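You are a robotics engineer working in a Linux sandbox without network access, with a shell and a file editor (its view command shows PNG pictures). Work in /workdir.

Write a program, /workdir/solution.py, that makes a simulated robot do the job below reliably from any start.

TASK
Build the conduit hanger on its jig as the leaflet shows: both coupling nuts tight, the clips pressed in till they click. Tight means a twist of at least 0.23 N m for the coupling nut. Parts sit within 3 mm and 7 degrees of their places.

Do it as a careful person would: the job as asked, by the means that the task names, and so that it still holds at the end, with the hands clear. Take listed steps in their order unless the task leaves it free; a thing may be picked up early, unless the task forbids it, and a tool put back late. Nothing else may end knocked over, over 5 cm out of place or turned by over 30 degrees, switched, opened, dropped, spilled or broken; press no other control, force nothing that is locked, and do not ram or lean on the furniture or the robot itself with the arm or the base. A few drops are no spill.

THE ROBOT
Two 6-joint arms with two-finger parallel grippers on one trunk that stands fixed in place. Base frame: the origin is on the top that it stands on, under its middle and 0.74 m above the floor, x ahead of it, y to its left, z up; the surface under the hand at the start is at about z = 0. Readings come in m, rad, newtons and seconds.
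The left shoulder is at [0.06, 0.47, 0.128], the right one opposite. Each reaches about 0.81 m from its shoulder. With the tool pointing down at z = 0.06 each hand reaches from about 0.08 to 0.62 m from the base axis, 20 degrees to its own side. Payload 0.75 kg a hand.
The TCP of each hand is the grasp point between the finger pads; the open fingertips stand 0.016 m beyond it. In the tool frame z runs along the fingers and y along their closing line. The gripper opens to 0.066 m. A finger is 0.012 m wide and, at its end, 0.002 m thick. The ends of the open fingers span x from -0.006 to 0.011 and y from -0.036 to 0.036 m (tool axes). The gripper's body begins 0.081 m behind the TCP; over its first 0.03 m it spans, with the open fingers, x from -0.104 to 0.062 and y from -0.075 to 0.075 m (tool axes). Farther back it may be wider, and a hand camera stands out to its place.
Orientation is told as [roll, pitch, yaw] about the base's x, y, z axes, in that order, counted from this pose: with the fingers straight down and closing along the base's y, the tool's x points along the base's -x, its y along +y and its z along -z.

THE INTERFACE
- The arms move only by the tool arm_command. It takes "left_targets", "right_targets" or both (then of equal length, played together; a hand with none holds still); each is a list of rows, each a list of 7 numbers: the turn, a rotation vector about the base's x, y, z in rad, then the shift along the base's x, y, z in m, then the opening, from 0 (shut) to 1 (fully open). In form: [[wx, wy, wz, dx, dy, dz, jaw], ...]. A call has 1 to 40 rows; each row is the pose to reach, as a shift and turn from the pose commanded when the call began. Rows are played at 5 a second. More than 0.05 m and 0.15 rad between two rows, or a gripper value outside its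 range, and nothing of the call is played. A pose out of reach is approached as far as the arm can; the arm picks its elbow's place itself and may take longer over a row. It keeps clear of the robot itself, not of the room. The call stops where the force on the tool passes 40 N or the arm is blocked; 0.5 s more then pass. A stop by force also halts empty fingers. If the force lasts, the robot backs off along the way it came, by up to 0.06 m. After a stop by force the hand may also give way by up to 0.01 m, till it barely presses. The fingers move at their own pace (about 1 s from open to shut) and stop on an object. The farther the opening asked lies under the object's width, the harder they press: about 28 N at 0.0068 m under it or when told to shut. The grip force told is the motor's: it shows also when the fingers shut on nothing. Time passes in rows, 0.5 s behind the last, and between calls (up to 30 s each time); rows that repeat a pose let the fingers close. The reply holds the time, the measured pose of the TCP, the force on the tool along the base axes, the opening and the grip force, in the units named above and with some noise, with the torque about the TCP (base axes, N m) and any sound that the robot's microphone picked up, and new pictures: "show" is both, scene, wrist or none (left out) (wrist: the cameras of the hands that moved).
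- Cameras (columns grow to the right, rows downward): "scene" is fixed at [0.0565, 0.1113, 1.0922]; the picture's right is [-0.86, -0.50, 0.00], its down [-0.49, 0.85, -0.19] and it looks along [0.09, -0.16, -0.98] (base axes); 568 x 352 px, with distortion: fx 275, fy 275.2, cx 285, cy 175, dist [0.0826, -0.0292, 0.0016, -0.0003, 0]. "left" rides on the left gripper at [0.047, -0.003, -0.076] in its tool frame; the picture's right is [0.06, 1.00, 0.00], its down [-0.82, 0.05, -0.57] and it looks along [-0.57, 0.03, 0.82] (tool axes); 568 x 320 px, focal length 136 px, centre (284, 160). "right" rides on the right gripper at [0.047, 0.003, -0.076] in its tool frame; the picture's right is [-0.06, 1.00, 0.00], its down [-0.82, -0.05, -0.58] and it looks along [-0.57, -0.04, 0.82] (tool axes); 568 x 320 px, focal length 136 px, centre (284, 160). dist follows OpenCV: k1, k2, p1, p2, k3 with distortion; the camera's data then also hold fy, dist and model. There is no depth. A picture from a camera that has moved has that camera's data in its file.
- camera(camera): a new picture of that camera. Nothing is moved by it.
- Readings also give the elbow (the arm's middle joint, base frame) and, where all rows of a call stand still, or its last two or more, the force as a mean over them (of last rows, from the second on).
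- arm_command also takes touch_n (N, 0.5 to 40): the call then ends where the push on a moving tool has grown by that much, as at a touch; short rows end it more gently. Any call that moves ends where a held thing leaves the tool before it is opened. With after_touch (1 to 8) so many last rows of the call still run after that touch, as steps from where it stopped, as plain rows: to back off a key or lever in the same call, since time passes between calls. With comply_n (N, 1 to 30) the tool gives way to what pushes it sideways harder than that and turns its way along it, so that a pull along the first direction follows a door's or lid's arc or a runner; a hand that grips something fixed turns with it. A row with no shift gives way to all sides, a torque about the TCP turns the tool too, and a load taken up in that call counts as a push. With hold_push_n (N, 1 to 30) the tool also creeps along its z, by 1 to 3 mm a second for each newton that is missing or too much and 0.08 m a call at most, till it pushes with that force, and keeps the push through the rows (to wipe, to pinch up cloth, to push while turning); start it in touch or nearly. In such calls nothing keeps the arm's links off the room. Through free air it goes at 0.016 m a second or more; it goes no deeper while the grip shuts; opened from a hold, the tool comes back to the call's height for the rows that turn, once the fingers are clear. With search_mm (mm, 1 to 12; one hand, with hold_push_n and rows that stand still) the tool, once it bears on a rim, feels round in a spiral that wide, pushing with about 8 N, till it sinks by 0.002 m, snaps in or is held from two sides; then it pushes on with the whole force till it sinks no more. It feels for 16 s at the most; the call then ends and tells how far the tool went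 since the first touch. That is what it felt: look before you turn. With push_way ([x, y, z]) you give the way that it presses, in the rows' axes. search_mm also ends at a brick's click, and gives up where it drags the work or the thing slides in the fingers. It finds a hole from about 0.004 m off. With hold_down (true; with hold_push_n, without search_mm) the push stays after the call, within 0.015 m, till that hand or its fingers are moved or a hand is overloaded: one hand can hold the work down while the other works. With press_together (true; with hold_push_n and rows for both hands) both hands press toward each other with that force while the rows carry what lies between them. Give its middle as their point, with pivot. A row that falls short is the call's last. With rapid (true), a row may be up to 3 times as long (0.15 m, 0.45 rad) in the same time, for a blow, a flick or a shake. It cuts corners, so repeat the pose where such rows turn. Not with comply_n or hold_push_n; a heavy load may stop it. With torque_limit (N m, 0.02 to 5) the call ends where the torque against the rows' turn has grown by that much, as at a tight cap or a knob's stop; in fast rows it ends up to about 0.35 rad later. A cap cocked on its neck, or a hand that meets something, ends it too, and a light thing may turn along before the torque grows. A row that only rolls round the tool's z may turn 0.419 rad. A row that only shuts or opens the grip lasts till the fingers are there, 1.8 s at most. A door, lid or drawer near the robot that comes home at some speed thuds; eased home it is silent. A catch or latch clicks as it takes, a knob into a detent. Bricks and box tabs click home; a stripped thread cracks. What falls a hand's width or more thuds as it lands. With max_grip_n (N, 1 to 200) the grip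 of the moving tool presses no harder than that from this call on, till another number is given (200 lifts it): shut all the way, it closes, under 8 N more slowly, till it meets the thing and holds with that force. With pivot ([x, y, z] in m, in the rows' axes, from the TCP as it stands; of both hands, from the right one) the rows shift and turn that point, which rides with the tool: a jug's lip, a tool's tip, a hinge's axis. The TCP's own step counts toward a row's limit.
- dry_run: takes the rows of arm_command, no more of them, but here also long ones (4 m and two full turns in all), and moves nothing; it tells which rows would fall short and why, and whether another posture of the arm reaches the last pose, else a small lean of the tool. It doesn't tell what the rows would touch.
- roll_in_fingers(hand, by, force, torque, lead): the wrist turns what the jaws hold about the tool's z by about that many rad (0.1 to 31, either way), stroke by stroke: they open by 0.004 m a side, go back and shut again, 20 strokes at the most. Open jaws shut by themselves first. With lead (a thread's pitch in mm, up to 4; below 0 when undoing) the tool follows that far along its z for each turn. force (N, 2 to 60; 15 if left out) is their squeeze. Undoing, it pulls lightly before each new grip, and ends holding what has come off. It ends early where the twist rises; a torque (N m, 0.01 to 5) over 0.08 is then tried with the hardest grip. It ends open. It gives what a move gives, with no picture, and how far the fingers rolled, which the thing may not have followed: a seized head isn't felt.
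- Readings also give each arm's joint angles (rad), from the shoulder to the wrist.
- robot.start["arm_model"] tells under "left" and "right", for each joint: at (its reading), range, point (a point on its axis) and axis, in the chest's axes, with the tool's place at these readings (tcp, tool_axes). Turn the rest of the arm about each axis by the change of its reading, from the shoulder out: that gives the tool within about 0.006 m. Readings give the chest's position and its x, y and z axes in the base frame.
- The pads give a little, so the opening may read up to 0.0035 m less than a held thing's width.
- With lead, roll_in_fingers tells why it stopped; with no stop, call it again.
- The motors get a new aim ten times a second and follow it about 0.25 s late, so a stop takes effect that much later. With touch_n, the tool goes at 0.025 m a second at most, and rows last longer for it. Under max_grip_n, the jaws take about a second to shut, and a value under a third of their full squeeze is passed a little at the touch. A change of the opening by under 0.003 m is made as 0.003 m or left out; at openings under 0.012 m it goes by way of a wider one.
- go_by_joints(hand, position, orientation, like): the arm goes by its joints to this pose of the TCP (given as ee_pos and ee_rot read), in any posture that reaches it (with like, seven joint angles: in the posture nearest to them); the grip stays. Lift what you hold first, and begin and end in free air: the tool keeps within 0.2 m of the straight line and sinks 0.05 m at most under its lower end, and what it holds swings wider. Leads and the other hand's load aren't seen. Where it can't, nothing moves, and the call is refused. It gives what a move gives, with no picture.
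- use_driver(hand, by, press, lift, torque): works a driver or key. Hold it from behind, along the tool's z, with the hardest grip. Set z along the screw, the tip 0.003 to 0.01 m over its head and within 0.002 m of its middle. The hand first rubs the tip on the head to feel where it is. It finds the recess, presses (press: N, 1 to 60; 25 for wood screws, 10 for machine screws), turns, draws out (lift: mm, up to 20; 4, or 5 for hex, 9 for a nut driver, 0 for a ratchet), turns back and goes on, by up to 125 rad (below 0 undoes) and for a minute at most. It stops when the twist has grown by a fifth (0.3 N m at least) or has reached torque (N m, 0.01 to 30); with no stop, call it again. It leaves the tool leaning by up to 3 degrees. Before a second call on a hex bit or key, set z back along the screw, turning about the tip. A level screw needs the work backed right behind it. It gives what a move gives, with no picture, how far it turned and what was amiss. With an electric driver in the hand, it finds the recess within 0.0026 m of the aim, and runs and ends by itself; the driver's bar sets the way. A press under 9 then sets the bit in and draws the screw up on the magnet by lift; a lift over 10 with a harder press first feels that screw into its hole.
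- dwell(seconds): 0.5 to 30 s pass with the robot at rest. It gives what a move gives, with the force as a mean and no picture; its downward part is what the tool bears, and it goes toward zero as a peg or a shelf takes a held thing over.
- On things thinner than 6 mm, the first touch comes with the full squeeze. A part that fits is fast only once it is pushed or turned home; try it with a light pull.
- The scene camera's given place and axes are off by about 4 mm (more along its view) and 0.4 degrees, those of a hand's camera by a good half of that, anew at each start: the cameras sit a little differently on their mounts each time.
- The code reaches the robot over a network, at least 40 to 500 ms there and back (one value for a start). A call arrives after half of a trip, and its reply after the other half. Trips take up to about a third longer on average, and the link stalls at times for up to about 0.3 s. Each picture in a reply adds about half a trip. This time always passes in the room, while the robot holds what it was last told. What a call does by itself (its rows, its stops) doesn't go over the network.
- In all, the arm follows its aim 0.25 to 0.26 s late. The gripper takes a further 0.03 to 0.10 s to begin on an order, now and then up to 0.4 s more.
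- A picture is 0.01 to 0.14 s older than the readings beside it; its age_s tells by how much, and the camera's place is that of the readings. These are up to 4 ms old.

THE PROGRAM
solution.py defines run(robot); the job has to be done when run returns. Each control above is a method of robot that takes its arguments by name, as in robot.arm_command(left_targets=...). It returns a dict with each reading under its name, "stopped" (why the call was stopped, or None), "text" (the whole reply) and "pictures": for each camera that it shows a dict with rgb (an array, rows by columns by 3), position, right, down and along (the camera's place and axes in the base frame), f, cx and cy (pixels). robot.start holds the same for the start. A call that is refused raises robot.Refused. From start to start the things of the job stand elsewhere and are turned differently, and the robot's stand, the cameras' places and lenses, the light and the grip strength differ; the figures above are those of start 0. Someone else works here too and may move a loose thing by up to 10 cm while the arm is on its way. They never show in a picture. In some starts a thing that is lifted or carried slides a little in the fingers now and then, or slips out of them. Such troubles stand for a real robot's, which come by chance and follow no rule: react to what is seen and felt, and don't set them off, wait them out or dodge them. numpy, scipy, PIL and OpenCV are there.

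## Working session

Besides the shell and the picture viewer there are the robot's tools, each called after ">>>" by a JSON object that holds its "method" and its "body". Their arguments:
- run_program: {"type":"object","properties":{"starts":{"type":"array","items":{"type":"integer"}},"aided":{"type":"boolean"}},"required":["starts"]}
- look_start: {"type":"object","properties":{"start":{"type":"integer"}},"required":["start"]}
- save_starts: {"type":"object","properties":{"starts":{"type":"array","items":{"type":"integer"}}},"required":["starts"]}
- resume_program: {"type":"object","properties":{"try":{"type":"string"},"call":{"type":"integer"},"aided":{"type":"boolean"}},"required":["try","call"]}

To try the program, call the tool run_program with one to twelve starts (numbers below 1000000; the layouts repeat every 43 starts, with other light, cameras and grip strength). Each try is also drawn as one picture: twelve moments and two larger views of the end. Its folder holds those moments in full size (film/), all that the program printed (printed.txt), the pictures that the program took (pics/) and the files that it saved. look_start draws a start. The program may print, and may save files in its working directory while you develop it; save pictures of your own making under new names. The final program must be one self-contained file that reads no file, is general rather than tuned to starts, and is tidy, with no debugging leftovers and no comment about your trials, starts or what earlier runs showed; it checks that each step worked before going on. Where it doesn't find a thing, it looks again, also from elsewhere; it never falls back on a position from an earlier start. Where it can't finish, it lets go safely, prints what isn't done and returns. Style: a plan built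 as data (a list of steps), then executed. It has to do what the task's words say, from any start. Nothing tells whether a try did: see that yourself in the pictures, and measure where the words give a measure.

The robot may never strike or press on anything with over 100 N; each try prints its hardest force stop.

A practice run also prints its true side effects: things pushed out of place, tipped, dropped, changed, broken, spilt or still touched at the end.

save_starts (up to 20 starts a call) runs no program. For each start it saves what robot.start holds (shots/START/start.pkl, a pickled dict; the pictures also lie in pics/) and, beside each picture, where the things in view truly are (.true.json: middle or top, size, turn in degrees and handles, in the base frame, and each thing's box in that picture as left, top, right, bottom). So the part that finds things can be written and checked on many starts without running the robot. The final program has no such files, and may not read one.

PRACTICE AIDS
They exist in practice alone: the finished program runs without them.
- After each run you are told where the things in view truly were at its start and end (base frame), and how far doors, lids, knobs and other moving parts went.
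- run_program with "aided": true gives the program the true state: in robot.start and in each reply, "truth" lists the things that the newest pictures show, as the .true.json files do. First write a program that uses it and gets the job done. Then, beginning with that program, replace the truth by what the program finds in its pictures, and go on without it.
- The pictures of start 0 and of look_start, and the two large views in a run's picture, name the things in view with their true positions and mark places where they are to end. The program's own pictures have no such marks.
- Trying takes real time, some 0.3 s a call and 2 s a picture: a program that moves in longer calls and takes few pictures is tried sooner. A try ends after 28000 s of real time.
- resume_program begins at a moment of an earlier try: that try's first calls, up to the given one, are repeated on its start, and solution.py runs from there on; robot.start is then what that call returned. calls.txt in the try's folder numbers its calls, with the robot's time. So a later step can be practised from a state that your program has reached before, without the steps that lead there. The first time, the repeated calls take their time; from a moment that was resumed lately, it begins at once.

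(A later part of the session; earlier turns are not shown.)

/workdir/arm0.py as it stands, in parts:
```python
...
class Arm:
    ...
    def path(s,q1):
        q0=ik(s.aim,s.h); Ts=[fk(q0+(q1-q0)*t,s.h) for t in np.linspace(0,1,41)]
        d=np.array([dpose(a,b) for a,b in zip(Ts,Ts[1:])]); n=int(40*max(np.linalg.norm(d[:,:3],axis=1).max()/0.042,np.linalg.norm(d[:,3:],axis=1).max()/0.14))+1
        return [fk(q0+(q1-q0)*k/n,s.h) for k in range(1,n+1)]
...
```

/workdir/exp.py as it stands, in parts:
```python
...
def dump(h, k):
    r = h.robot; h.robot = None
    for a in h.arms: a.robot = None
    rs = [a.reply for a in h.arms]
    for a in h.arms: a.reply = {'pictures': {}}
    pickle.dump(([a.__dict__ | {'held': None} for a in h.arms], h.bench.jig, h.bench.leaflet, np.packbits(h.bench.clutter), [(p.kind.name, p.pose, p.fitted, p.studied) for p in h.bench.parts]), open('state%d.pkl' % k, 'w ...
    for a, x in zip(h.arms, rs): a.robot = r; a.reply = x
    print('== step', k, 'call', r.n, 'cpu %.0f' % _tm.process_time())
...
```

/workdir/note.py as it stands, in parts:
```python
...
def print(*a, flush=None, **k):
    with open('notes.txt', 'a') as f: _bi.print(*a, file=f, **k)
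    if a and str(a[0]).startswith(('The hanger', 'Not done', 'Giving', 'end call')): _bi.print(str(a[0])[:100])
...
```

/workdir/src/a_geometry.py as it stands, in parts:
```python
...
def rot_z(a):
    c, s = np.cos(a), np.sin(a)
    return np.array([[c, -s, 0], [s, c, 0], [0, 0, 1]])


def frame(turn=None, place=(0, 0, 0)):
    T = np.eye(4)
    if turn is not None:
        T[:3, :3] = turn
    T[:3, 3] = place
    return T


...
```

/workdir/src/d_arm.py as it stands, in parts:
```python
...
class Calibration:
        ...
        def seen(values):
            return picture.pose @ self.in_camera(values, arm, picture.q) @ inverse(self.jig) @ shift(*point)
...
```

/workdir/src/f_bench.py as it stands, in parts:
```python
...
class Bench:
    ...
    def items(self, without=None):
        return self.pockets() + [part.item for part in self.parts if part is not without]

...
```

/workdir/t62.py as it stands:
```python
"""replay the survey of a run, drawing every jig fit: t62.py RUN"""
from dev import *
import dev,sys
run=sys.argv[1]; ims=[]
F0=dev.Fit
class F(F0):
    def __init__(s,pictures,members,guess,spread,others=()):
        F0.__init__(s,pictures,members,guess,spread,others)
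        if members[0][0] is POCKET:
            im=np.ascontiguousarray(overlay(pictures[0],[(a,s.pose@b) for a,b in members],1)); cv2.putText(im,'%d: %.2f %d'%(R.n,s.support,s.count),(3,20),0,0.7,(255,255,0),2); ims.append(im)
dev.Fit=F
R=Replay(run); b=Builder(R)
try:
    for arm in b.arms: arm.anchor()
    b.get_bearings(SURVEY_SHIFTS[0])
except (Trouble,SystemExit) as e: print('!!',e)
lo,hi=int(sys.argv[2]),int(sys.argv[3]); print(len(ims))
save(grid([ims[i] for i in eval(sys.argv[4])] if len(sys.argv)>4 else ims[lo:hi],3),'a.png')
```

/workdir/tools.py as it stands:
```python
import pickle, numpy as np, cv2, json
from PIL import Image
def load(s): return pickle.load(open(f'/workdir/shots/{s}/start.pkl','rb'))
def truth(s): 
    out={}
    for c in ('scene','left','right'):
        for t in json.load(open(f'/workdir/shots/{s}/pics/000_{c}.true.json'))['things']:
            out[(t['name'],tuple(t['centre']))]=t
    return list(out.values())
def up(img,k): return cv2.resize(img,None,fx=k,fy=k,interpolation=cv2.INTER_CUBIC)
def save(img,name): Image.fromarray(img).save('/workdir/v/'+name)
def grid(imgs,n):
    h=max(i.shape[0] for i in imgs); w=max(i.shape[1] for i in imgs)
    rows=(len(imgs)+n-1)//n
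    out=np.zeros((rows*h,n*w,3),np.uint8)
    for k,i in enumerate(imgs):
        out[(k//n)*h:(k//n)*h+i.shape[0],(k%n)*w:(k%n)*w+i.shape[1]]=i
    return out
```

View /workdir/v/a.png

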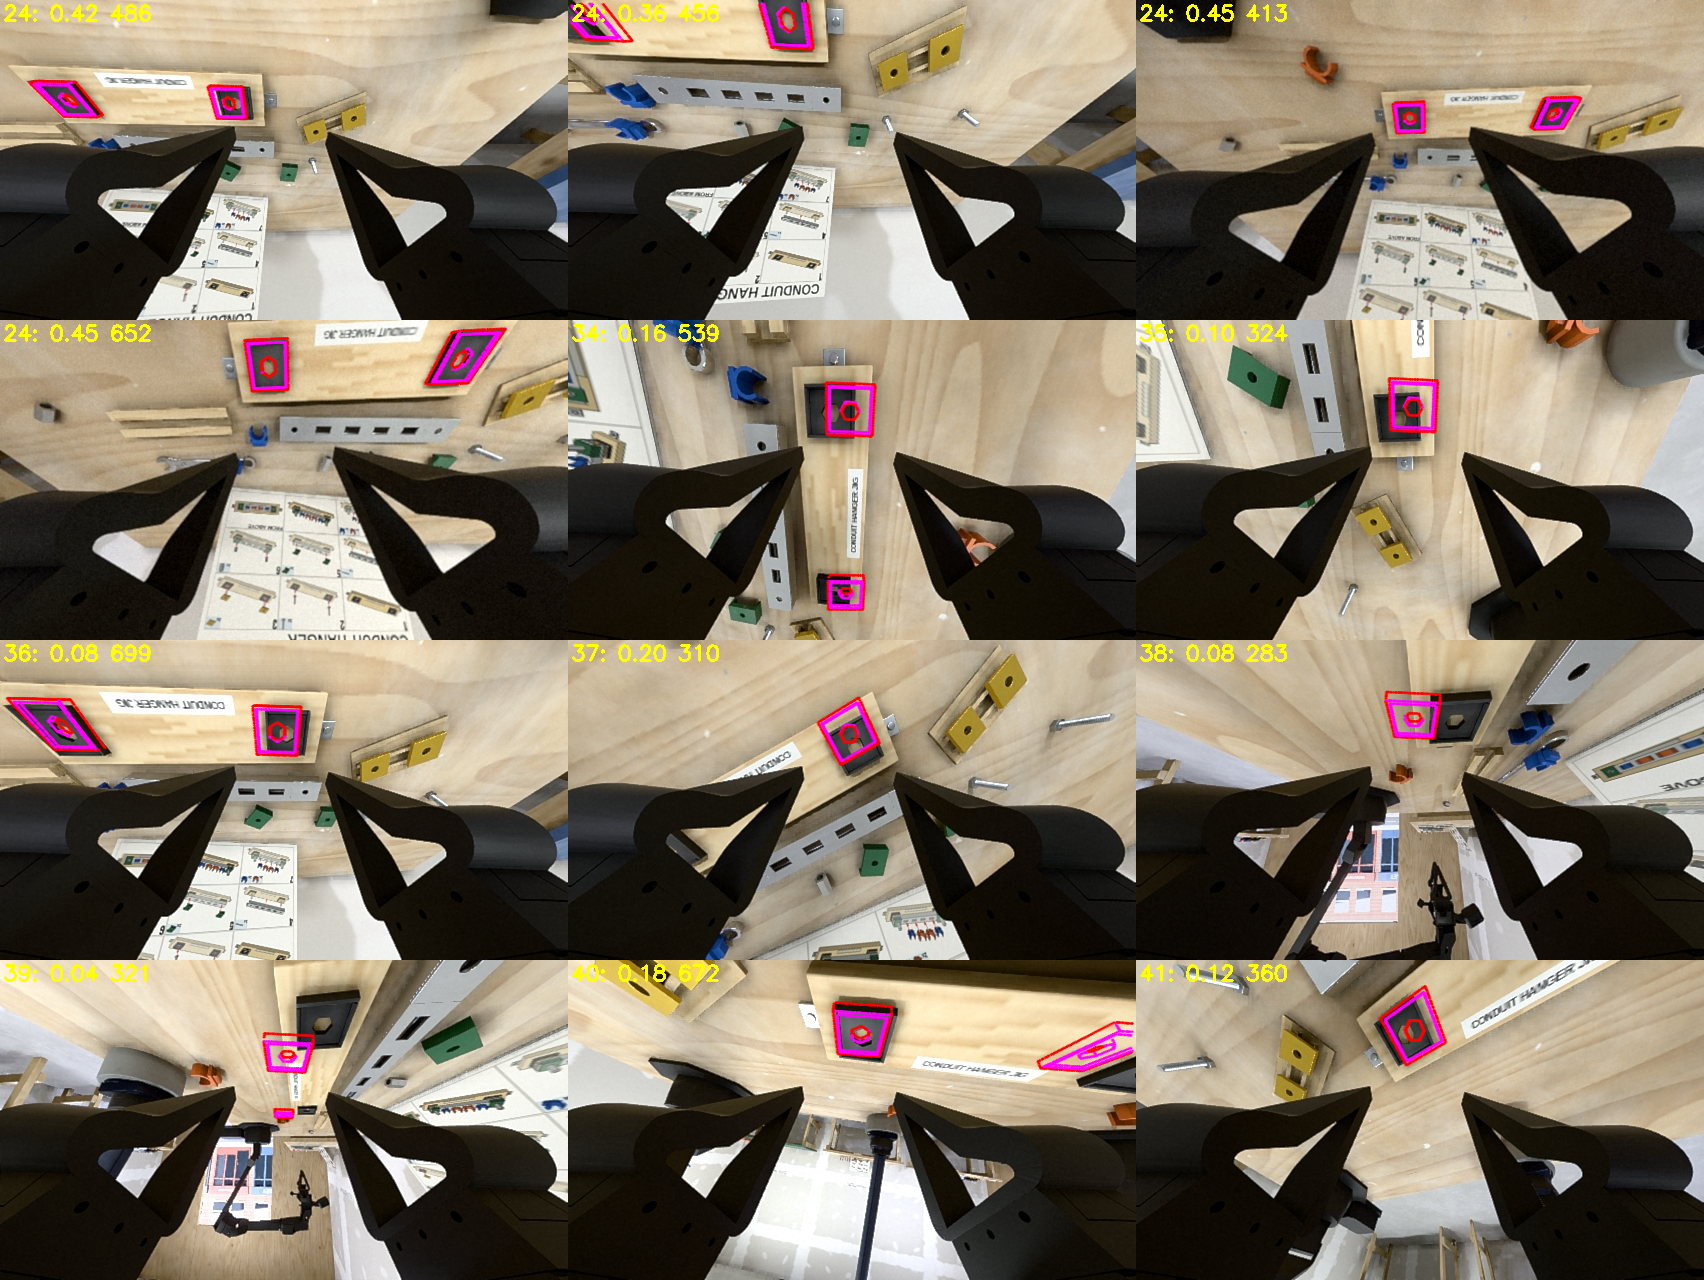

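```bash
cd /workdir && python t62.py 027_start85 0 0 "[2,3,5,6,7,8]" > /dev/null; python - <<'EOF'
import json,glob
for f in sorted(glob.glob('/workdir/shots/42/pics/*scene*.true.json')):
    d=json.load(open(f)); 
    for t in (d if isinstance(d,list) else d.get('things',d)): print(str(t)[:200]) if 'jig' in str(t) else 0
EOF
```

```text
(no output)
```

View /workdir/v/a.png

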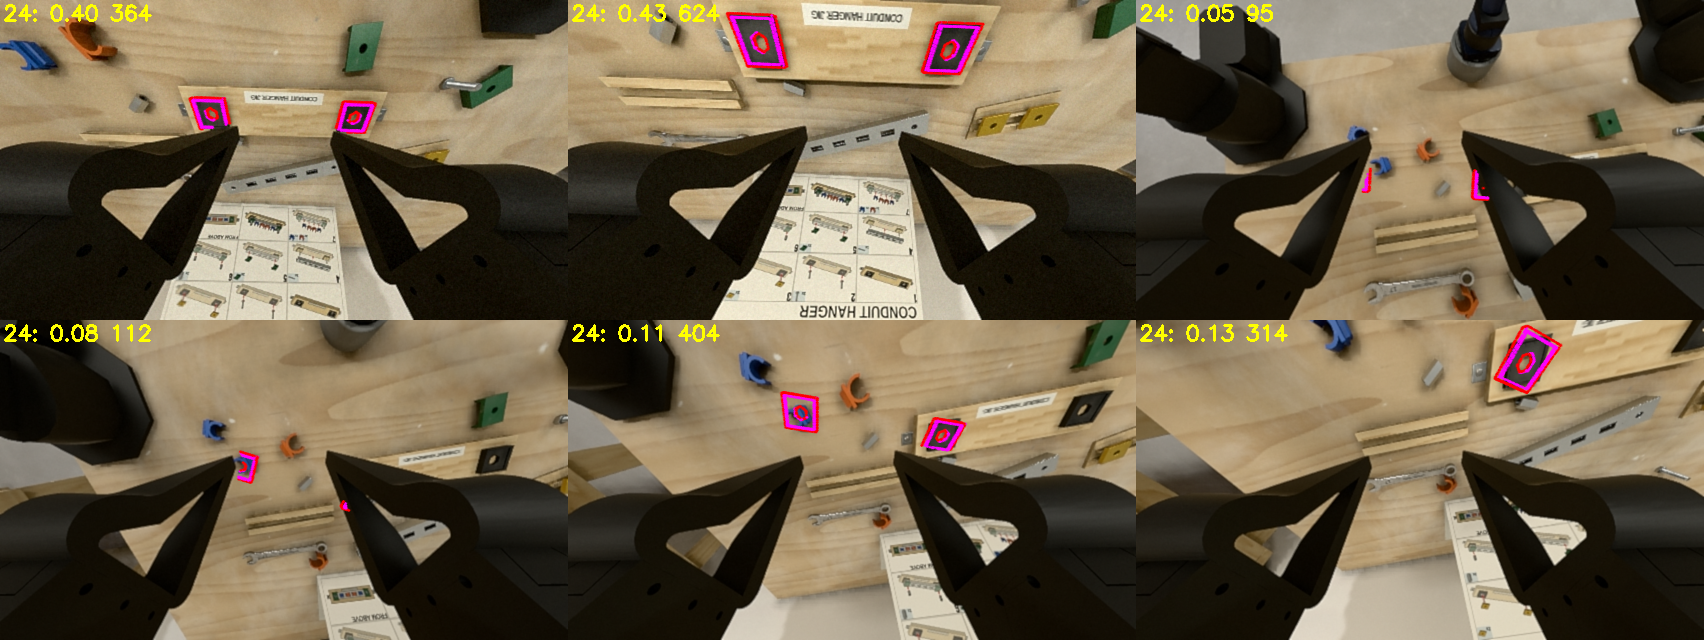

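```bash
cd /workdir && cut -c1-230 runs/027_start77/notes.txt | grep -v "^ spot" | head -70
```

```text
jig 0.41 0.37 178; jig 0.34 0.24 155; jig 0.49 0.44 384; jig 0.57 0.51 602; jig 0.10 0.06 78; jig 0.49 0.31 189; jig 0.36 0.31 158; jig 0.39 0.47 394; jig 0.43 0.29 534; jig 0.00 0.03 242; leaflet 0.35 [654 18]
0.60 [-4.9 0.6 -19]; 0.49 [-0.3 5.3 2.1]; 0.15 [-4.1 -0.1 -0.6]; 0.35 [-4.9 5.4 6.7]; 0.60 [-4.2 0.1 -3.0]; 0.19 [1.0 -0.4 -0.2]; 0.28 [1.0 -0.8 -1.0]; 0.37 [1.4 2.4 -1.4]; [-16 4.9 -3.8 -9.2 1.9 3.9]
0.37 [-3.4 2.3 -5.1]; 0.58 [-7.4 -6.3 4.4]; 0.47 [2.0 -0.5 -0.4]; 0.29 [-3.8 2.9 -3.2]; 0.10 [-0.7 3.0 -1.3]; 0.30 [2.7 3.1 -2.3]; 0.36 [3.4 2.3 -2.4]; 0.30 [-0.6 2.3 -0.5]; [24 33 -41 -52 28 -5.7]
leaflet 0.40 [618 -16]
holder 0.10 [368 -262]
str 0.0 0.0; sad 0.0 0.0; sad 0.0 0.0; squ 1.0 1.0; squ 1.0 1.0; sma 0.0 0.0; lar 1.5 0.0; lar 0.0 0.0; cou 0.0 0.0; cou 0.1 0.1; bol 0.0 0.0; 
== step 0 bolt call 41 t 125 cpu 38
 study bolt rest 0 1.21 [57 56 56] [1.1 2.6 -13 -0.1 0.0 -0.0] [150 274 24] [0.8 5.5 -0.3]
   truth [152 283  24] 129.0 0 mine [150 274 24]
 take left pitch -0 w 10 final 0.61 73 [-7.0 2.8 -5.1 0.1] short [-0.8 -0.8 -0.6] push 2 gap 8.1 N 33
  held 0.45 0.45 0.49 #0 43 [-0.4 15 0.1 0.2 -0.2 -0.2] seat 0.23 227 [-0.5 0.5 0.8 -0.2]
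  held 0.43 0.42 0.46 #0 43 [0.4 11 -0.6 0.3 -0.2 -0.2] seat 0.19 227 [-0.5 0.5 0.7 -0.1]
h0.7 h1.6 h1.4 h1.9 h1.4 h1.0 lower 1.9 aimed -1.2 push 0>8 [-2.3 0.7 1.1]
   truth [280 175  42] -29.0 0 mine [283 164 42]
  sits 0.42 0.61 129 [16 15 3.9 -3.4 3.5 -1.6]
Trouble with the bolt at -125 mm: it does not sit in its place.

== step 0 bolt call 63 t 191 cpu 40
 study bolt rest 0 1.22 [63 68 68] [-2.4 3.8 -6.3 -0.1 -0.1 -0.6] [283 168 41] [0.2 4.0 -0.4]
   truth [280 175  42] -29.0 0 mine [283 168 41]
 take left pitch -0 w 10 final 0.74 63 [-19 2.1 -4.4 0.0] short [0.0 -0.4 -0.2] push 2 gap 8.1 N 33
  held 0.43 0.43 0.49 #0 41 [-2.3 -23 -0.2 -1.5 0.0 -0.1] seat 0.45 229 [-0.0 -0.8 1.0 -0.9]
  held 0.42 0.44 0.47 #0 41 [-2.2 -26 0.4 -1.5 0.1 -0.1] seat 0.42 209 [-0.0 -0.8 1.0 -1.2]
h0.3 lower -1.2 aimed -3.1 push 1>8 [0.9 1.7 -0.4]
   truth [280 175  42] -151.0 0 mine [282 164 41]
  sits 0.41 0.44 133 [-5.2 1.5 -6.6 -0.7 0.9 0.7]

== step 1 bolt call 81 t 233 cpu 42
 study bolt rest 0 0.91 [39 46 49] [21 6.0 60 -1.6 -0.3 -3.2] [370 243 20] [8.7 4.2 -0.9]
   truth [362 249  24] 102.0 0 mine [370 243 24]
 take left pitch 14 w 10 final 0.49 85 [26 -2.9 -1.1 -0.4] short [0.2 -0.1 0.1] push 1 gap 8.1 N 33
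  held 0.44 0.44 0.68 #2 63 [40 -43 -60 0.5 -2.3 -0.0] seat 0.16 297 [-0.1 -0.5 0.4 -0.3]
  held 0.45 0.71 0.75 #2 64 [27 -50 -53 0.5 -2.3 -0.4] seat 0.12 295 [0.2 0.0 0.9 -0.2]
h1.8 h1.2 h1.5 h0.2 lower 7.5 aimed 3.2 push 0>8 [-3.0 -0.1 -2.4]
  held 0.42 0.69 0.73 #2 63 [8.9 -27 -45 0.6 -2.3 0.5] seat 0.10 322 [1.0 0.7 1.7 0.3]
h0.8 h2.0 h0.6 h0.8 lower 6.3 aimed 5.2 push 1>8 [-1.8 -0.3 -0.4]
  held 0.41 0.70 0.70 #1 63 [5.1 -22 -43 0.7 -2.2 0.4] seat 0.13 306 [-0.5 -0.9 0.8 0.2]
h0.6 h2.1 h0.4 lower 6.3 aimed 1.0 push 0>9 [0.9 0.9 -1.6]
  held 0.41 0.74 0.68 #1 62 [1.3 -22 -42 0.7 -2.2 0.4] seat 0.18 331 [0.7 -1.4 2.8 -0.7]
h0.9 h0.7 lower 7.1 aimed 3.6 push 1>12 [0.4 1.0 -1.0]
  held 0.39 0.74 0.69 #1 62 [-1.6 -19 -41 0.7 -2.2 0.4] seat 0.20 291 [0.5 -1.0 2.9 -1.1]
h0.5 lower 7.4 aimed 3.1 push 2>13 [-1.4 0.7 -1.6]
  held 0.38 0.71 0.73 #2 65 [-11 -18 -35 0.8 -2.1 0.2] seat 0.19 300 [0.8 -1.0 2.9 -1.0]
h1.1 h2.1 h0.9 h0.9 h0.4 lower 7.4 aimed 2.7 push 1>10 [-0.1 0.2 -1.3]
  held 0.43 0.69 0.65 #1 68 [-13 -18 -35 0.8 -2.1 0.2] seat 0.20 285 [0.9 -0.7 2.6 -1.5]
h0.5 lower 7.9 aimed -4.4 push 5>15 [1.4 1.4 -2.9]
  held 0.43 0.64 0.59 #1 70 [-18 -18 -34 0.8 -2.1 0.4] seat 0.20 303 [0.7 -1.0 2.7 -0.6]
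h1.0 h0.5 lower 6.8 aimed 2.3 push 0>11 [1.0 0.4 -1.6]
  held 0.43 0.65 0.67 #1 69 [-19 -18 -33 0.8 -2.1 0.3] seat 0.20 299 [1.5 -0.4 2.4 -1.5]
h0.7 h1.1 h1.1 h0.5 lower 8.0 aimed 3.7 push 1>11 [-2.6 -0.8 -1.7]
  held 0.38 0.64 0.64 #1 72 [-24 -17 -33 0.9 -2.1 0.3] seat 0.19 306 [0.8 -1.0 2.6 -0.9]
h1.5 h0.6 lower 6.9 aimed 1.1 push 1>13 [-0.5 0.4 -2.7]
Trouble with the bolt at +125 mm: the bolt would not go in.

== step 1 bolt call 177 t 411 cpu 52
  held 0.32 0.54 0.61 #2 67 [-15 -8.0 -43 0.3 -2.1 1.4] h0.2 lower -1.8 aimed -4.5 push 2>9 [1.3 0.7 -1.0]
  left 0.66 [-7.8 2.0 -0.7 -0.2]
   truth [162 112  24] 89.0 0 mine [162 99 24]
 take left pitch 15 w 10 final 0.69 85 [-8.9 -0.4 0.1 -0.4] a2.0 short [-0.9 -0.7 0.2] push 1 gap 8.1 N 33
  held 0.45 0.45 0.62 #2 63 [38 -24 -42 1.4 -2.3 0.2] seat 0.17 298 [0.0 -0.2 0.3 -0.0]
  held 0.42 0.60 0.64 #2 62 [40 -2.5 -20 1.7 -2.4 -0.4] seat 0.13 296 [0.4 0.3 0.8 0.0]
h0.9 h1.1 h0.3 lower 6.6 aimed 3.1 push 1>10 [4.1 -0.1 -0.3]
  held 0.46 0.73 0.75 #1 60 [38 -17 -19 1.5 -2.5 -0.1] seat 0.12 315 [0.0 0.1 0.8 0.2]
h1.0 h2.1 h0.9 h1.3 h1.0 lower 6.2 aimed 3.3 push 2>11 [-0.3 0.6 -1.0]
  held 0.44 0.66 0.71 #2 64 [21 -25 -17 1.5 -2.3 -0.6] seat 0.12 303 [0.2 0.2 0.9 0.3]
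h0.4 lower 6.9 aimed 1.3 push 1>10 [4.5 -0.1 -1.5]
  held 0.41 0.71 0.71 #1 62 [20 -25 -17 1.6 -2.3 -0.7] seat 0.13 301 [-0.1 -0.1 1.0 0.5]
h1.3 h1.4 h1.4 h0.7 lower 6.9 aimed 4.4 push 1>11 [-0.9 -0.8 -1.3]
  held 0.44 0.69 0.73 #2 64 [2.5 -20 -23 1.6 -2.2 -0.6] seat 0.15 312 [-0.0 -0.4 1.2 0.5]
h0.9 h1.2 h0.8 h1.4 h0.7 lower 6.2 aimed 1.8 push 2>11 [-0.1 1.4 -1.9]
```

```bash
cd /workdir && cut -c1-250 runs/027_start68/notes.txt | grep -v "^ spot" | awk 'NR<4 || /== step 3/{f=1} f' | head -5 | cut -c1-250; echo ...; cut -c1-230 runs/027_start68/notes.txt | grep -v "^ spot" | sed -n '/== step 3/,$p' | grep -v '^$' | head -60
```

```text
jig 0.59 0.48 180; jig 0.50 0.41 159; jig 0.58 0.62 416; jig 0.64 0.67 569; jig 0.00 0.04 151; jig 0.59 0.58 180; jig 0.50 0.42 131; jig 0.58 0.54 404; jig 0.67 0.58 616; jig 0.01 0.04 272; leaflet 0.39 [636 142]
0.59 [-4.4 2.9 5.0]; 0.73 [0.1 -1.7 -0.6]; 0.59 [-2.4 -2.4 -1.9]; 0.59 [0.5 0.8 -0.6]; 0.51 [-0.2 0.8 -0.5]; 0.79 [-0.1 0.2 -0.0]; 0.65 [0.3 -0.4 0.4]; 0.62 [0.2 -0.1 0.1]; [-27 -4.8 2.2 35 24 -20]
0.70 [1.3 0.3 -2.1]; 0.68 [-0.3 0.4 -1.4]; 0.66 [0.3 -0.0 0.6]; 0.72 [0.2 0.3 -0.4]; 0.70 [0.0 0.9 -1.8]; 0.57 [-1.5 -0.2 0.4]; 0.68 [-0.2 -0.7 0.1]; 0.69 [0.2 -0.3 -0.0]; [-21 6.9 -4.3 16 -51 -51]
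leaflet 0.40 [638 138]
holder 0.25 [348 -254]
...
== step 3 square washer call 118 t 309 cpu 43
 study square washer rest 0 1.46 [68 68 68] [-0.0 -0.5 0.3 0.0 -0.0 -0.0] [412 341 16] [-0.2 -0.0 0.0]
   truth [403 346  17] -82.0 0 mine [412 341 16]
 take left pitch -15 w 41 final 0.60 115 [11 -0.1 0.2 -0.5] short [-0.2 0.4 1.2] push 3 gap 40.0 N 29
{#125 stopped in row 13 (left hand): the held thing left the tool; the commanded pose is now the measured one} Trouble with the square washer at +125 mm: stopped in row 13 (left hand): the held thing left the tool; the commanded p
== step 3 square washer call 127 t 331 cpu 46
 study square washer rest 0 1.47 [70 70 70] [0.6 1.8 -0.3 0.0 -0.0 -0.0] [440 198 2.0] [0.1 0.1 -0.0]
   truth [434 203   3] 26.0 0 mine [440 198 3.1]
 take left pitch -15 w 41 final 0.66 110 [-10 -0.7 -0.0 -0.8] short [-0.7 1.1 0.2] push 2 gap 40.0 N 29
{#137 stopped in row 10 (left hand): the held thing left the tool; the commanded pose is now the measured one} Trouble with the square washer at +125 mm: stopped in row 10 (left hand): the held thing left the tool; the commanded p
== step 3 square washer call 139 t 368 cpu 50
  sits 0.60 0.63 140 [-6.8 0.1 9.9 0.1 0.1 -0.3]
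  sits 0.55 0.65 212 [3.9 0.7 2.8 0.7 0.2 -0.4]
== step 3 square washer call 146 t 393 cpu 54
 study square washer rest 0 1.23 [51 52 52] [0.8 0.9 1.1 0.1 0.0 -0.1] [386 21 22] [0.6 -0.3 -1.2]
   truth [382  25  24] 8.0 0 mine [386 21 22]
 study strut rest 0 1.22 [68 68 68] [-0.4 2.1 0.0 -0.0 -0.0 0.0] [392 70 9.7] [0.0 0.0 -0.9]
   truth [388  74  11] -89.0 0 mine [392 70 11]
 take left pitch 30 w 41  0.84 381 [0.2 -0.8 0.3 -0.0] short [-0.1 0.2 0.4] push 1 gap 40.7 N 30
  held 0.58 0.58 0.55 #0 384 [0.6 -8.2 -1.8 -0.5 -0.2 1.4] h2.2 h1.3 h3.7 h0.9 lower 0.8 aimed -2.3 push -2>6 [0.2 -0.5 -1.8]
  left 0.73 [-5.6 -0.2 -0.9 1.2]
   truth [156  -1  11] -104.0 0 mine [160 -1.0 12]
 take right pitch -15 w 41 final 0.00 109 [4.7 -0.4 0.2 0.0] Trouble with the square washer at +125 mm: the square washer has moved.
== step 3 square washer call 167 t 451 cpu 60
 study square washer rest 0 0.01 [0.7 0.7 0.7] [0.0 0.0 -1.7 0.0 -0.1 -0.0] [374 18 22] [-12 -3.2 -0.1]
Trouble with the square washer at +125 mm: no square washer lies where one was seen.
== step 3 square washer call 172 t 468 cpu 63
  sits 0.19 0.22 161 [1.0 3.3 -4.7 0.9 -0.6 -0.2]
Displaced: the bolt at +125 mm.
  sits 0.63 0.64 228 [4.7 -0.6 -2.0 0.8 -0.0 0.0]
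== step 1 bolt call 176 t 484 cpu 65
 study coupling nut rest 1 0.85 [41 42 42] [-0.1 -0.0 -0.8 0.0 -0.0 0.1] [276 -81 27] [-6.4 -3.5 -16]
   truth [ 199 -147    9] -28.0 90 mine [276 -81 27]
Trouble with the bolt at +125 mm: no bolt lies where one was seen.
== step 1 bolt call 181 t 499 cpu 71
  sits 0.54 0.54 263 [-0.2 -0.9 1.6 1.0 -0.2 0.1]
== step 1 bolt call 184 t 514 cpu 72
Trouble with the bolt at +125 mm: no bolt can be found.
== step 1 bolt call 249 t 670 cpu 113
 study bolt rest 1 0.77 [34 34 34] [0.9 -1.2 -1.7 0.1 -0.1 0.0] [268 -88 35] [-3.2 -2.5 0.2]
   truth [266 -86  30] -48.0 80 mine [268 -88 35]
 take left pitch 53 w 10 final 0.38 77 [-8.9 -0.6 -0.0 0.0] a1.5 short [-1.2 0.1 -0.6] push 1 gap 7.2 N 29
{#279 stopped in row 3 (left hand): the held thing left the tool; the commanded pose is now the measured one} Trouble with the bolt at +125 mm: stopped in row 3 (left hand): the held thing left the tool; the commanded pose is now 
== step 1 bolt call 281 t 762 cpu 124
  sits 0.69 0.70 215 [1.1 0.0 3.9 0.6 0.3 -0.6]
== step 1 bolt call 286 t 782 cpu 128
 study bolt rest 0 0.55 [17 18 18] [-1.4 0.1 -2.9 -0.4 0.0 -2.3] [5.9 47 22] [-14 1.1 0.3]
Trouble with the bolt at +125 mm: no bolt lies where one was seen.
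== step 1 bolt call 293 t 798 cpu 133
 study bolt rest 1 0.38 [5.9 8.0 8.0] [0.0 -0.0 -1.6 -0.0 0.0 -0.0] [-54 -127 6.5] [1.2 14 -0.4]
Trouble with the bolt at +125 mm: no bolt lies where one was seen.
== step 1 bolt call 301 t 819 cpu 136
  sits 0.65 0.67 256 [1.2 -2.2 2.7 0.4 -0.4 -0.4]
== step 1 bolt call 304 t 831 cpu 137
 study bolt rest 0 0.59 [25 29 29] [-0.2 3.2 10 -0.1 -0.6 -0.3] [449 -307 24] [2.0 -6.3 17]
Trouble with the bolt at +125 mm: no bolt lies where one was seen.
== step 1 bolt call 352 t 958 cpu 166
 study bolt rest 1 0.84 [42 41 41] [-0.1 0.2 9.4 -0.1 0.1 -0.4] [277 -82 6.5] [5.6 -1.9 -0.2]
   truth [265 -86  31] -48.0 79 mine [277 -82 7.0]
Trouble with the bolt at +125 mm: no grip brings the bolt to its place.
```

```bash
cd /workdir && head -3 runs/027_start72/notes.txt | cut -c1-250; cut -c1-330 runs/027_start72/notes.txt | grep -v "^ spot" | sed -n '/== step 8/,$p' | grep -v '^$' | head -24; echo; head -3 runs/027_start73/notes.txt | cut -c1-250; cut -c1-230 runs/027_start73/notes.txt | grep -v "^ spot" | sed -n '/== step 11/,$p' | grep -v '^$' | head -16
```

```text
jig 0.44 0.29 146; jig 0.26 0.19 89; jig 0.39 0.30 484; jig 0.49 0.36 376; jig 0.01 0.02 154; jig 0.45 0.33 183; jig 0.37 0.20 166; jig 0.45 0.37 411; jig 0.58 0.42 580; jig 0.01 0.03 139; leaflet 0.43 [632 -106]
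0.60 [-6.8 3.1 1.2]; 0.47 [3.2 5.1 3.6]; 0.46 [-0.6 1.2 -1.8]; 0.50 [0.6 -2.7 -6.6]; 0.53 [-0.2 -0.2 -1.5]; 0.35 [0.1 -1.5 -1.4]; 0.46 [1.7 3.6 3.4]; 0.41 [0.3 0.5 -0.4]; [45 16 -7.7 -50 -82 31]
0.39 [-13 -2.7 -2.4]; 0.29 [3.6 2.3 -1.6]; 0.36 [-0.1 -0.3 -0.3]; 0.46 [0.3 1.8 -2.3]; 0.42 [-2.9 -0.0 -1.1]; 0.37 [1.7 1.0 -1.8]; 0.45 [0.2 1.5 -1.7]; 0.36 [0.9 -0.1 -0.8]; [-2.6 1.0 4.1 71 13 -24]
== step 8 coupling nut call 364 t 828 cpu 72
 study coupling nut rest 1 1.23 [53 54 54] [0.2 0.3 -1.1 -0.0 0.1 -0.1] [141 -183 7.5] [0.6 0.7 -1.1]
   truth [ 129 -186    9] -65.0 90 mine [141 -183 8.5]
 take right pitch 45 w 20  0.59 86 [8.9 -1.7 2.1 1.1] a1.8 short [-0.7 1.0 -0.3] push 2 gap 18.4 N 33
  held 0.81 0.81 0.86 #0 81 [5.7 6.8 4.5 0.1 0.7 -1.5] h2.2 lower 1.6 aimed -2.6 push 2>10 [-7.4 -0.6 -0.0]
  left 0.63 [0.8 -1.5 -0.3 0.2]
   truth [ 148 -146   15] -92.0 0 mine [158 -140 15]
 take right pitch 0 w 17 final 0.79 79 [0.7 -1.9 -1.3 0.3] a3.8 a2.6 short [-1.8 -0.3 0.3] push 3 gap 16.1 N 33
  held 0.77 0.77 0.77 #0 62 [4.4 -11 -1.5 -0.7 0.5 -0.2] seat 0.58 903 [1.5 -0.6 -0.7 0.7]
  held 0.79 0.79 0.80 #0 56 [3.8 -8.7 -1.6 -0.6 0.5 -0.2] seat 0.59 886 [1.9 -0.0 -1.1 0.4]
h0.7 h3.3 h0.8 h1.5 h2.0 h2.4 h1.8 h1.3 h1.5 h1.1 lower 0.3 aimed -1.5 push 1>11 [-1.9 1.3 1.7]
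[5.2 0.03 7] h2.8 h2.7 h0.3 g0.0 Trouble with the coupling nut at +125 mm: the nut came off the bolt.
== step 8 coupling nut call 410 t 940 cpu 77
Trouble with the coupling nut at +125 mm: no coupling nut can be found.
== step 8 coupling nut call 479 t 1096 cpu 104
  sits 0.48 0.48 283 [2.7 3.8 -0.1 2.6 1.0 -0.8]
== step 8 coupling nut call 481 t 1109 cpu 106
Trouble with the coupling nut at +125 mm: no coupling nut can be found.
== step 8 coupling nut call 547 t 1257 cpu 131
Trouble with the coupling nut at +125 mm: no coupling nut can be found.
== step 8 coupling nut call 613 t 1410 cpu 160
  sits 0.52 0.54 293 [1.0 8.2 -4.5 2.4 0.9 -0.4]
== step 8 coupling nut call 615 t 1425 cpu 161
Trouble with the coupling nut at +125 mm: no coupling nut can be found.

jig 0.46 0.31 178; jig 0.38 0.23 157; jig 0.51 0.37 388; jig 0.59 0.39 622; jig 0.10 0.07 101; jig 0.50 0.36 160; jig 0.39 0.30 205; jig 0.50 0.29 435; jig 0.59 0.37 498; jig 0.01 0.03 181; leaflet 0.45 [606 130]
0.39 [0.9 4.6 -0.6]; 0.39 [-2.3 -0.3 0.1]; 0.31 [0.1 4.9 1.7]; 0.46 [0.1 -0.4 0.4]; 0.27 [-2.3 -1.0 -2.6]; 0.50 [-0.3 0.0 -0.5]; 0.31 [-0.6 -0.2 -0.6]; 0.33 [0.1 0.0 -0.2]; [-2.0 4.5 -11 2.7 21 45]
0.49 [1.9 2.3 1.8]; 0.45 [-2.7 -3.0 0.0]; 0.37 [0.0 -0.2 0.4]; 0.42 [-0.9 -0.8 -2.0]; 0.32 [-1.1 -0.1 0.3]; 0.48 [-0.4 -0.2 -0.9]; 0.48 [0.8 -0.1 -0.2]; 0.49 [0.5 0.4 0.4]; [11 1.2 1.1 -33 3.7 -1.5]
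== step 11 large clip call 472 t 1110 cpu 86
 study large clip rest 1 0.71 [15 24 26] [16 -314 -111 -1.2 -1.5 4.2] [450 -200 17] [-1.5 3.6 -4.7]
   truth [ 451 -199   16] -178.0 90 mine [450 -200 17]
 take right pitch 43 w 38  0.33 164 [4.2 -0.1 -2.2 0.2] short [-0.8 0.3 1.0] push -2 gap 36.3 N 26
  held 0.39 0.39 0.43 #0 157 [0.3 5.7 -9.5 0.2 -0.3 -1.1] h0.7 lower 7.3 aimed 2.1 push 5>10 [-0.9 1.3 1.4]
  left 0.06 [1.5 -1.6 -0.4 -0.0]
   truth [ 435 -198   22] -172.0 46 mine [450 -200 20]
 study large clip rest 2 0.63 [9.7 10.0 10.0] [0.4 0.2 -2.0 0.1 -0.3 0.9] [436 -200 21] [-15 -0.2 0.1]
   truth [ 435 -198   22] -172.0 46 mine [436 -200 21]
Trouble with the large clip at +25 mm: no grip brings the large clip to its place.
== step 11 large clip call 488 t 1159 cpu 96
Trouble with the large clip at +25 mm: no grip brings the large clip to its place.
== step 11 large clip call 488 t 1159 cpu 97
== step 11 large clip call 488 t 1159 cpu 97
Trouble with the large clip at +25 mm: no grip brings the large clip to its place.
== step 11 large clip call 488 t 1159 cpu 99
```

```bash
cd /workdir && ls -d runs/0[12]*_start* | tr '\n' ' '; cat note.py | head -80
```

```text
runs/010_start0 runs/010_start5 runs/011_start0 runs/012_start0 runs/013_start0 runs/014_start0 runs/015_start0 runs/015_start14 runs/015_start23 runs/015_start3 runs/015_start30 runs/015_start43 runs/015_start5 runs/015_start8 runs/015_start86 runs/016_start0 runs/017_start0 runs/018_start0 runs/019_start0 runs/020_start0 runs/021_start0 runs/022_start0 runs/022_start3 runs/022_start5 runs/022_start8 runs/023_start44 runs/023_start45 runs/023_start47 runs/023_start49 runs/023_start50 runs/023_start52 runs/023_start53 runs/023_start54 runs/023_start55 runs/023_start56 runs/025_start49 runs/025_start57 runs/025_start58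 runs/025_start59 runs/025_start60 runs/025_start61 runs/025_start62 runs/025_start63 runs/025_start64 runs/025_start65 runs/025_start66 runs/025_start67 runs/026_start65 runs/027_start109 runs/027_start68 runs/027_start69 runs/027_start70 runs/027_start71 runs/027_start72 runs/027_start73 runs/027_start74 runs/027_start75 runs/027_start76 runs/027_start77 runs/027_start85 

import builtins as _bi, traceback as _tb, pickle as _pk, time as _tm, os as _os
np.set_printoptions(linewidth=250, formatter={'float': lambda x: '%.1f' % x if abs(x) < 10 else '%.0f' % x})
_NAMES = {'hex bolt': 'bolt', 'slotted strut': 'strut', 'small conduit clip': 'small clip', 'large conduit clip': 'large clip'}
_G = {}
def print(*a, flush=None, **k):
    with open('notes.txt', 'a') as f: _bi.print(*a, file=f, **k)
    if a and str(a[0]).startswith(('The hanger', 'Not done', 'Giving', 'end call')): _bi.print(str(a[0])[:100])
def _state(b):
    return _pk.dumps(([{k: v for k, v in a.__dict__.items() if k not in ('robot', 'reply', 'held')} | {'held': b.bench.parts.index(a.held) if a.held else None} for a in b.arms], b.bench.jig, b.bench.leaflet, np.packbits([b.bench.clutter, b.bench.holder]), [{**p.__dict__, 'kind': p.kind.name} for p in b.bench.parts], {PLAN.index(s): b.bench.parts.index(p) for s, p in b.done.items()}))
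def _restore(robot, data):
    arms, jig, leaflet, clutter, parts, done = _pk.loads(data); h = Builder.__new__(Builder); h.robot = robot; h.bench = b = Bench(); h.arms = []; h.doubts = []
    b.jig = jig; b.stand_leaflet(leaflet); cl = np.unpackbits(clutter).reshape(-1, *MAP_SHAPE) > 0; b.clutter = cl[0]; b.holder = cl[1] if len(cl) > 1 else b.holder
    for d in parts: p = Part(KINDS[d['kind']], d['pose']); p.__dict__.update({**d, 'kind': p.kind}); b.parts.append(p)
    for d in arms: a = Arm.__new__(Arm); a.__dict__ = d; a.robot = robot; a.held = None if d['held'] is None else b.parts[d['held']]; a.take(robot.start); h.arms.append(a)
    h.done = {PLAN[k]: b.parts[i] for k, i in done.items()}
    return h
def note(*a, pictures=None, looker=None, tell=None, step=None, builder=None, trace=None, **k):
    r = _G['robot']
    if trace is not None:
        if not isinstance(trace, Trouble): print(_tb.format_exc())
    elif pictures is not None:
        _pk.dump(([{k: (cv2.imencode('.png', v)[1] if k == 'rgb' else np.packbits(v) if k == 'free' else v) for k, v in p.__dict__.items() if k != 'inks'} for p in pictures], looker.bench.jig, looker.bench.leaflet), open('survey.pkl', 'wb'))
    elif tell is not None:
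        ts = [t for t in r.truth if _NAMES.get(t['name'], t['name']) == tell.kind.name]
        if ts: t = min(ts, key=lambda t: length(np.array(t['centre']) - tell.middle)); print('   truth', (np.array(t['centre']) * 1e3).round().astype(int), t['yaw'], t['tilt'], 'mine', tell.middle * 1e3)
    elif step is not None:
        open('state%d.pkl' % r.n, 'wb').write(_state(builder)); print('\n== step', PLAN.index(step), step.part, 'call', r.n, 't %.0f' % r.time, 'cpu %.0f' % _tm.process_time(), flush=True)
        if PLAN.index(step) >= _G.get('last', 99): raise SystemExit
    else: print(*a, **k)
```

```bash
cd /workdir && cat > t63.py <<'EOF'
"""extract survey shots of runs to surveys.pkl: {run: (start reply, [(call, side, reply)], true jig)}"""
from dev import *
out={}
for d in sorted(glob.glob('runs/02[2357]_start*')):
    run=os.path.basename(d); f=open(d+'/log.pkl','rb'); L=[]; jig=None
    first=min([int(os.path.basename(s)[5:-4]) for s in glob.glob(d+'/state*.pkl')] or [60])
    for i in range(min(first,41)+1):
        n,k,r=pickle.load(f)
        if 'refused' in r: continue
        for t in r.get('truth',[]):
            if 'jig' in t['name'] and jig is None: jig=t
        if i==0: start=r
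        elif r['pictures']: L.append((i,list(r['pictures'])[0],r))
    out[run]=(start,L,jig); print(run,len(L),jig and (jig['centre'],jig['yaw']),end='; ')
pickle.dump(out,open('surveys.pkl','wb'))
EOF
python t63.py | cut -c1-3000; ls -la surveys.pkl
```

```text
022_start0 36 None; 022_start3 36 None; 022_start5 36 None; 022_start8 36 None; 023_start44 36 None; 023_start45 36 None; 023_start47 36 None; 023_start49 35 None; 023_start50 36 None; 023_start52 36 None; 023_start53 36 None; 023_start54 36 None; 023_start55 36 None; 023_start56 36 None; 025_start49 36 None; 025_start57 36 None; 025_start58 36 None; 025_start59 36 None; 025_start60 36 None; 025_start61 36 None; 025_start62 36 None; 025_start63 35 None; 025_start64 36 None; 025_start65 36 None; 025_start66 36 None; 025_start67 36 None; 027_start109 36 None; 027_start68 36 None; 027_start69 36 None; 027_start70 36 None; 027_start71 36 None; 027_start72 36 None; 027_start73 36 None; 027_start74 36 None; 027_start75 36 None; 027_start76 35 None; 027_start77 36 None; 027_start85 35 None; 
-rw-r--r-- 1 agent agent 404406613 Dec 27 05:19 surveys.pkl
```

```bash
cd /workdir && python - <<'EOF'
from dev import *
f=open('runs/027_start68/log.pkl','rb'); n,k,r=pickle.load(f); print(r.keys()); print(str(r.get('truth'))[:1500])
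EOF
cat rec.py | head -40; head -c 1500 shots/68/pics/*scene*.true.json; ls runs/027_start68/pics | head
```

```text
dict_keys(['stopped', 'text', 'time_s', 'left_ee_pos', 'left_ee_rot', 'left_wrist_force', 'left_wrist_torque', 'left_finger_gap', 'left_gripper_force', 'left_joint angles', 'left_elbow', 'right_ee_pos', 'right_ee_rot', 'right_wrist_force', 'right_wrist_torque', 'right_finger_gap', 'right_gripper_force', 'right_joint angles', 'right_elbow', 'chest position', 'chest axes', 'truth', 'pictures', 'arm_model'])
[{'name': 'slotted strut', 'centre': [0.388, 0.074, 0.011], 'size': [0.3, 0.041, 0.021], 'yaw': -89.0, 'tilt': 0, 'foot_top_z': [0.0, 0.021]}, {'name': 'hex bolt', 'centre': [0.344, 0.445, 0.024], 'size': [0.017, 0.02, 0.048], 'yaw': 97.0, 'tilt': 0, 'foot_top_z': [0.0, 0.048]}, {'name': 'square washer', 'centre': [0.403, 0.346, 0.017], 'size': [0.041, 0.041, 0.006], 'yaw': -82.0, 'tilt': 0, 'foot_top_z': [0.014, 0.02]}, {'name': 'saddle washer', 'centre': [0.063, 0.116, 0.008], 'size': [0.04, 0.052, 0.016], 'yaw': -159.0, 'tilt': 0, 'foot_top_z': [0.0, 0.016]}, {'name': 'hex bolt', 'centre': [0.133, 0.178, 0.024], 'size': [0.017, 0.02, 0.048], 'yaw': -43.0, 'tilt': 0, 'foot_top_z': [0.0, 0.048]}, {'name': 'square washer', 'centre': [0.413, 0.274, 0.017], 'size': [0.041, 0.041, 0.006], 'yaw': -82.0, 'tilt': 0, 'foot_top_z': [0.014, 0.02]}, {'name': 'saddle washer', 'centre': [0.246, 0.333, 0.008], 'size': [0.04, 0.052, 0.016], 'yaw': -19.0, 'tilt': 0, 'foot_top_z': [0.0, 0.016]}, {'name': 'coupling nut', 'centre': [0.199, -0.147, 0.009], 'size': [0.017, 0.02, 0.03], 'yaw': -28.0, 'tilt': 90, 'foot_top_z': [0.0, 0.017]}, {'name': 'coupling nut', 'centre': [0.284, -0.212, 0.009], 'size': [0.017, 0.02, 0.03], 'yaw': 157.0, 'tilt': 90, 'foot_top_z': [0.0, 0.017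]}, {'name': 'small conduit clip', 'centre': [0.142, -0.264, 0.011], 'size': [0.031, 0.022, 0.036], 'yaw': -92.0, 'tilt': 90, 'foot_top_z': [0.0, 0.022]}, {'name': 'large conduit clip', 'centre': [0.463, 0.083, 0.011], 'siz


class Recorder:
    def __init__(s, robot, n=0): s.r=robot; s.start=robot.start; s.Refused=robot.Refused; s.f=open('log.pkl','wb'); s.n=n; s.truth=[]; s.time=0; s.put('start',{},robot.start)
    def put(s,name,k,r):
        s.time=r.get('time_s',s.time)
        if r['pictures']: s.truth=r.get('truth',[])
        for l in r.get('text','').split('\n'):
            if l.startswith(('heard','stopped')): print('{#%d %s}'%(s.n,l[:150]),end=' ')
        r=dict(r); r['pictures']={c:{**p,'rgb':cv2.imencode('.png',p['rgb'],[cv2.IMWRITE_PNG_COMPRESSION,1])[1]} for c,p in r['pictures'].items()}
        _pk.dump((name,k,r),s.f); s.f.flush()
    def __getattr__(s,name):
        def call(**k):
            s.n+=1
            try: r=getattr(s.r,name)(**k)
            except s.r.Refused as e: s.put(name,k,{'refused':str(e),'pictures':{}}); raise
            s.put(name,k,r); return r
        return call
_run=run
def run(robot):
    r=_G['robot']=Recorder(robot,_G.get('call',0))
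    if 'state' in _G:
        h=_restore(r,_G['state']); h.survey=h.make_room=lambda:None; globals()['Builder']=lambda robot:h
    try: _run(r)
    except SystemExit: pass
    import resource; print('end call %d t %.0f cpu %.0f MB %d'%(r.n,r.time,_tm.process_time(),resource.getrusage(0).ru_maxrss/1024))
{"time_s": 0.0, "things": [{"name": "slotted strut", "centre": [0.388, 0.074, 0.011], "size": [0.3, 0.041, 0.021], "yaw": -89.0, "tilt": 0, "foot_top_z": [0.0, 0.021], "box": [230, 110, 323, 133]}, {"name": "hex bolt", "centre": [0.344, 0.445, 0.024], "size": [0.017, 0.02, 0.048], "yaw": 97.0, "tilt": 0, "foot_top_z": [0.0, 0.048], "box": [158, 113, 167, 123]}, {"name": "square washer", "centre": [0.403, 0.346, 0.017], "size": [0.041, 0.041, 0.006], "yaw": -82.0, "tilt": 0, "foot_top_z": [0.014, 0.02], "box": [189, 101, 203, 112]}, {"name": "saddle washer", "centre": [0.063, 0.116, 0.008], "size": [0.04, 0.052, 0.016], "yaw": -159.0, "tilt": 0, "foot_top_z": [0.0, 0.016], "box": [238, 208, 257, 225]}, {"name": "hex bolt", "centre": [0.133, 0.178, 0.024], "size": [0.017, 0.02, 0.048], "yaw": -43.0, "tilt": 0, "foot_top_z": [0.0, 0.048], "box": [229, 186, 235, 195]}, {"name": "square washer", "centre": [0.413, 0.274, 0.017], "size": [0.041, 0.041, 0.006], "yaw": -82.0, "tilt": 0, "foot_top_z": [0.014, 0.02], "box": [211, 100, 225, 112]}, {"name": "saddle washer", "centre": [0.246, 0.333, 0.008], "size": [0.04, 0.052, 0.016], "yaw": -19.0, "tilt": 0, "foot_top_z": [0.0, 0.016], "box": [180, 142, 202, 162]}, {"name": "coupling nut", "centre": [0.199, -0.147, 0.009], "size": [0.017, 0.02, 0.03], "yaw": -28.0, "tilt": 90, "foot_top_z": [0.0, 0.017], "box": [333, 179, 344, 190]}, {"name": "coupling nut", "centre": [0.284, -0.212, 0.009], "size": [0.017, 0.02, 0.03], "yaw": 157.0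, "t000_left.json
000_left.png
000_right.json
000_right.png
000_scene.json
000_scene.png
004_left.json
004_left.png
006_left.json
006_left.png
```

```bash
cd /workdir && cat > t64.py <<'EOF'
"""split surveys.pkl per run and add the true jig (from the bolts once seated) and the true parts"""
from dev import *
S=pickle.load(open('surveys.pkl','rb')); os.makedirs('sv',exist_ok=True)
for run,(start,L,_) in S.items():
    f=open('runs/%s/log.pkl'%run,'rb'); jig=None; seen=[]
    while True:
        try: n,k,r=pickle.load(f)
        except EOFError: break
        b=[t['centre'] for t in r.get('truth',[]) if t['name']=='hex bolt' and abs(t['centre'][2]-.042)<.0012 and t['tilt']<3]
        if len(b)==2: seen.append(sorted(b,key=lambda c:-c[1]))
    if seen:
        a,b=np.mean(seen,0); jig=frame(rot_z(np.arctan2(*(b-a)[1::-1])),[*(a+b)[:2]/2,0])
    pickle.dump((start,L,jig),open('sv/%s.pkl'%run,'wb')); print(run,None if jig is None else (np.round(jig[:2,3]*1e3).tolist(),round(np.degrees(np.arctan2(jig[1,0],jig[0,0])))),end='; ')
EOF
python t64.py; rm surveys.pkl
```

```text
022_start0 ([280.0, 50.0], -90); 022_start3 ([280.0, -50.0], -90); 022_start5 ([181.0, -49.0], -90); 022_start8 ([280.0, 50.0], -90); 023_start44 ([280.0, 100.0], -90); 023_start45 ([280.0, 50.0], -90); 023_start47 ([280.0, 50.0], -90); 023_start49 None; 023_start50 ([280.0, 50.0], -90); 023_start52 ([230.0, 50.0], -90); 023_start53 ([280.0, -150.0], -90); 023_start54 ([230.0, -0.0], -90); 023_start55 ([230.0, -50.0], -90); 023_start56 ([280.0, -50.0], -90); 025_start49 ([230.0, -100.0], -90); 025_start57 ([280.0, 51.0], -90); 025_start58 ([280.0, 50.0], -90); 025_start59 ([280.0, -50.0], -90); 025_start60 ([280.0, 50.0], -90); 025_start61 ([180.0, 50.0], -90); 025_start62 ([230.0, 100.0], -90); 025_start63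 ([230.0, 101.0], -90); 025_start64 ([280.0, 100.0], -90); 025_start65 ([280.0, -50.0], -90); 025_start66 ([230.0, -50.0], -90); 025_start67 ([280.0, 50.0], -90); 027_start109 ([230.0, -50.0], -90); 027_start68 ([280.0, 54.0], -90); 027_start69 ([280.0, -49.0], -90); 027_start70 ([280.0, 100.0], -90); 027_start71 ([230.0, 100.0], -90); 027_start72 ([280.0, -50.0], -90); 027_start73 ([280.0, 51.0], -90); 027_start74 None; 027_start75 ([280.0, 50.0], -90); 027_start76 ([180.0, 50.0], -90); 027_start77 ([249.0, 133.0], -126); 027_start85 None; 
```

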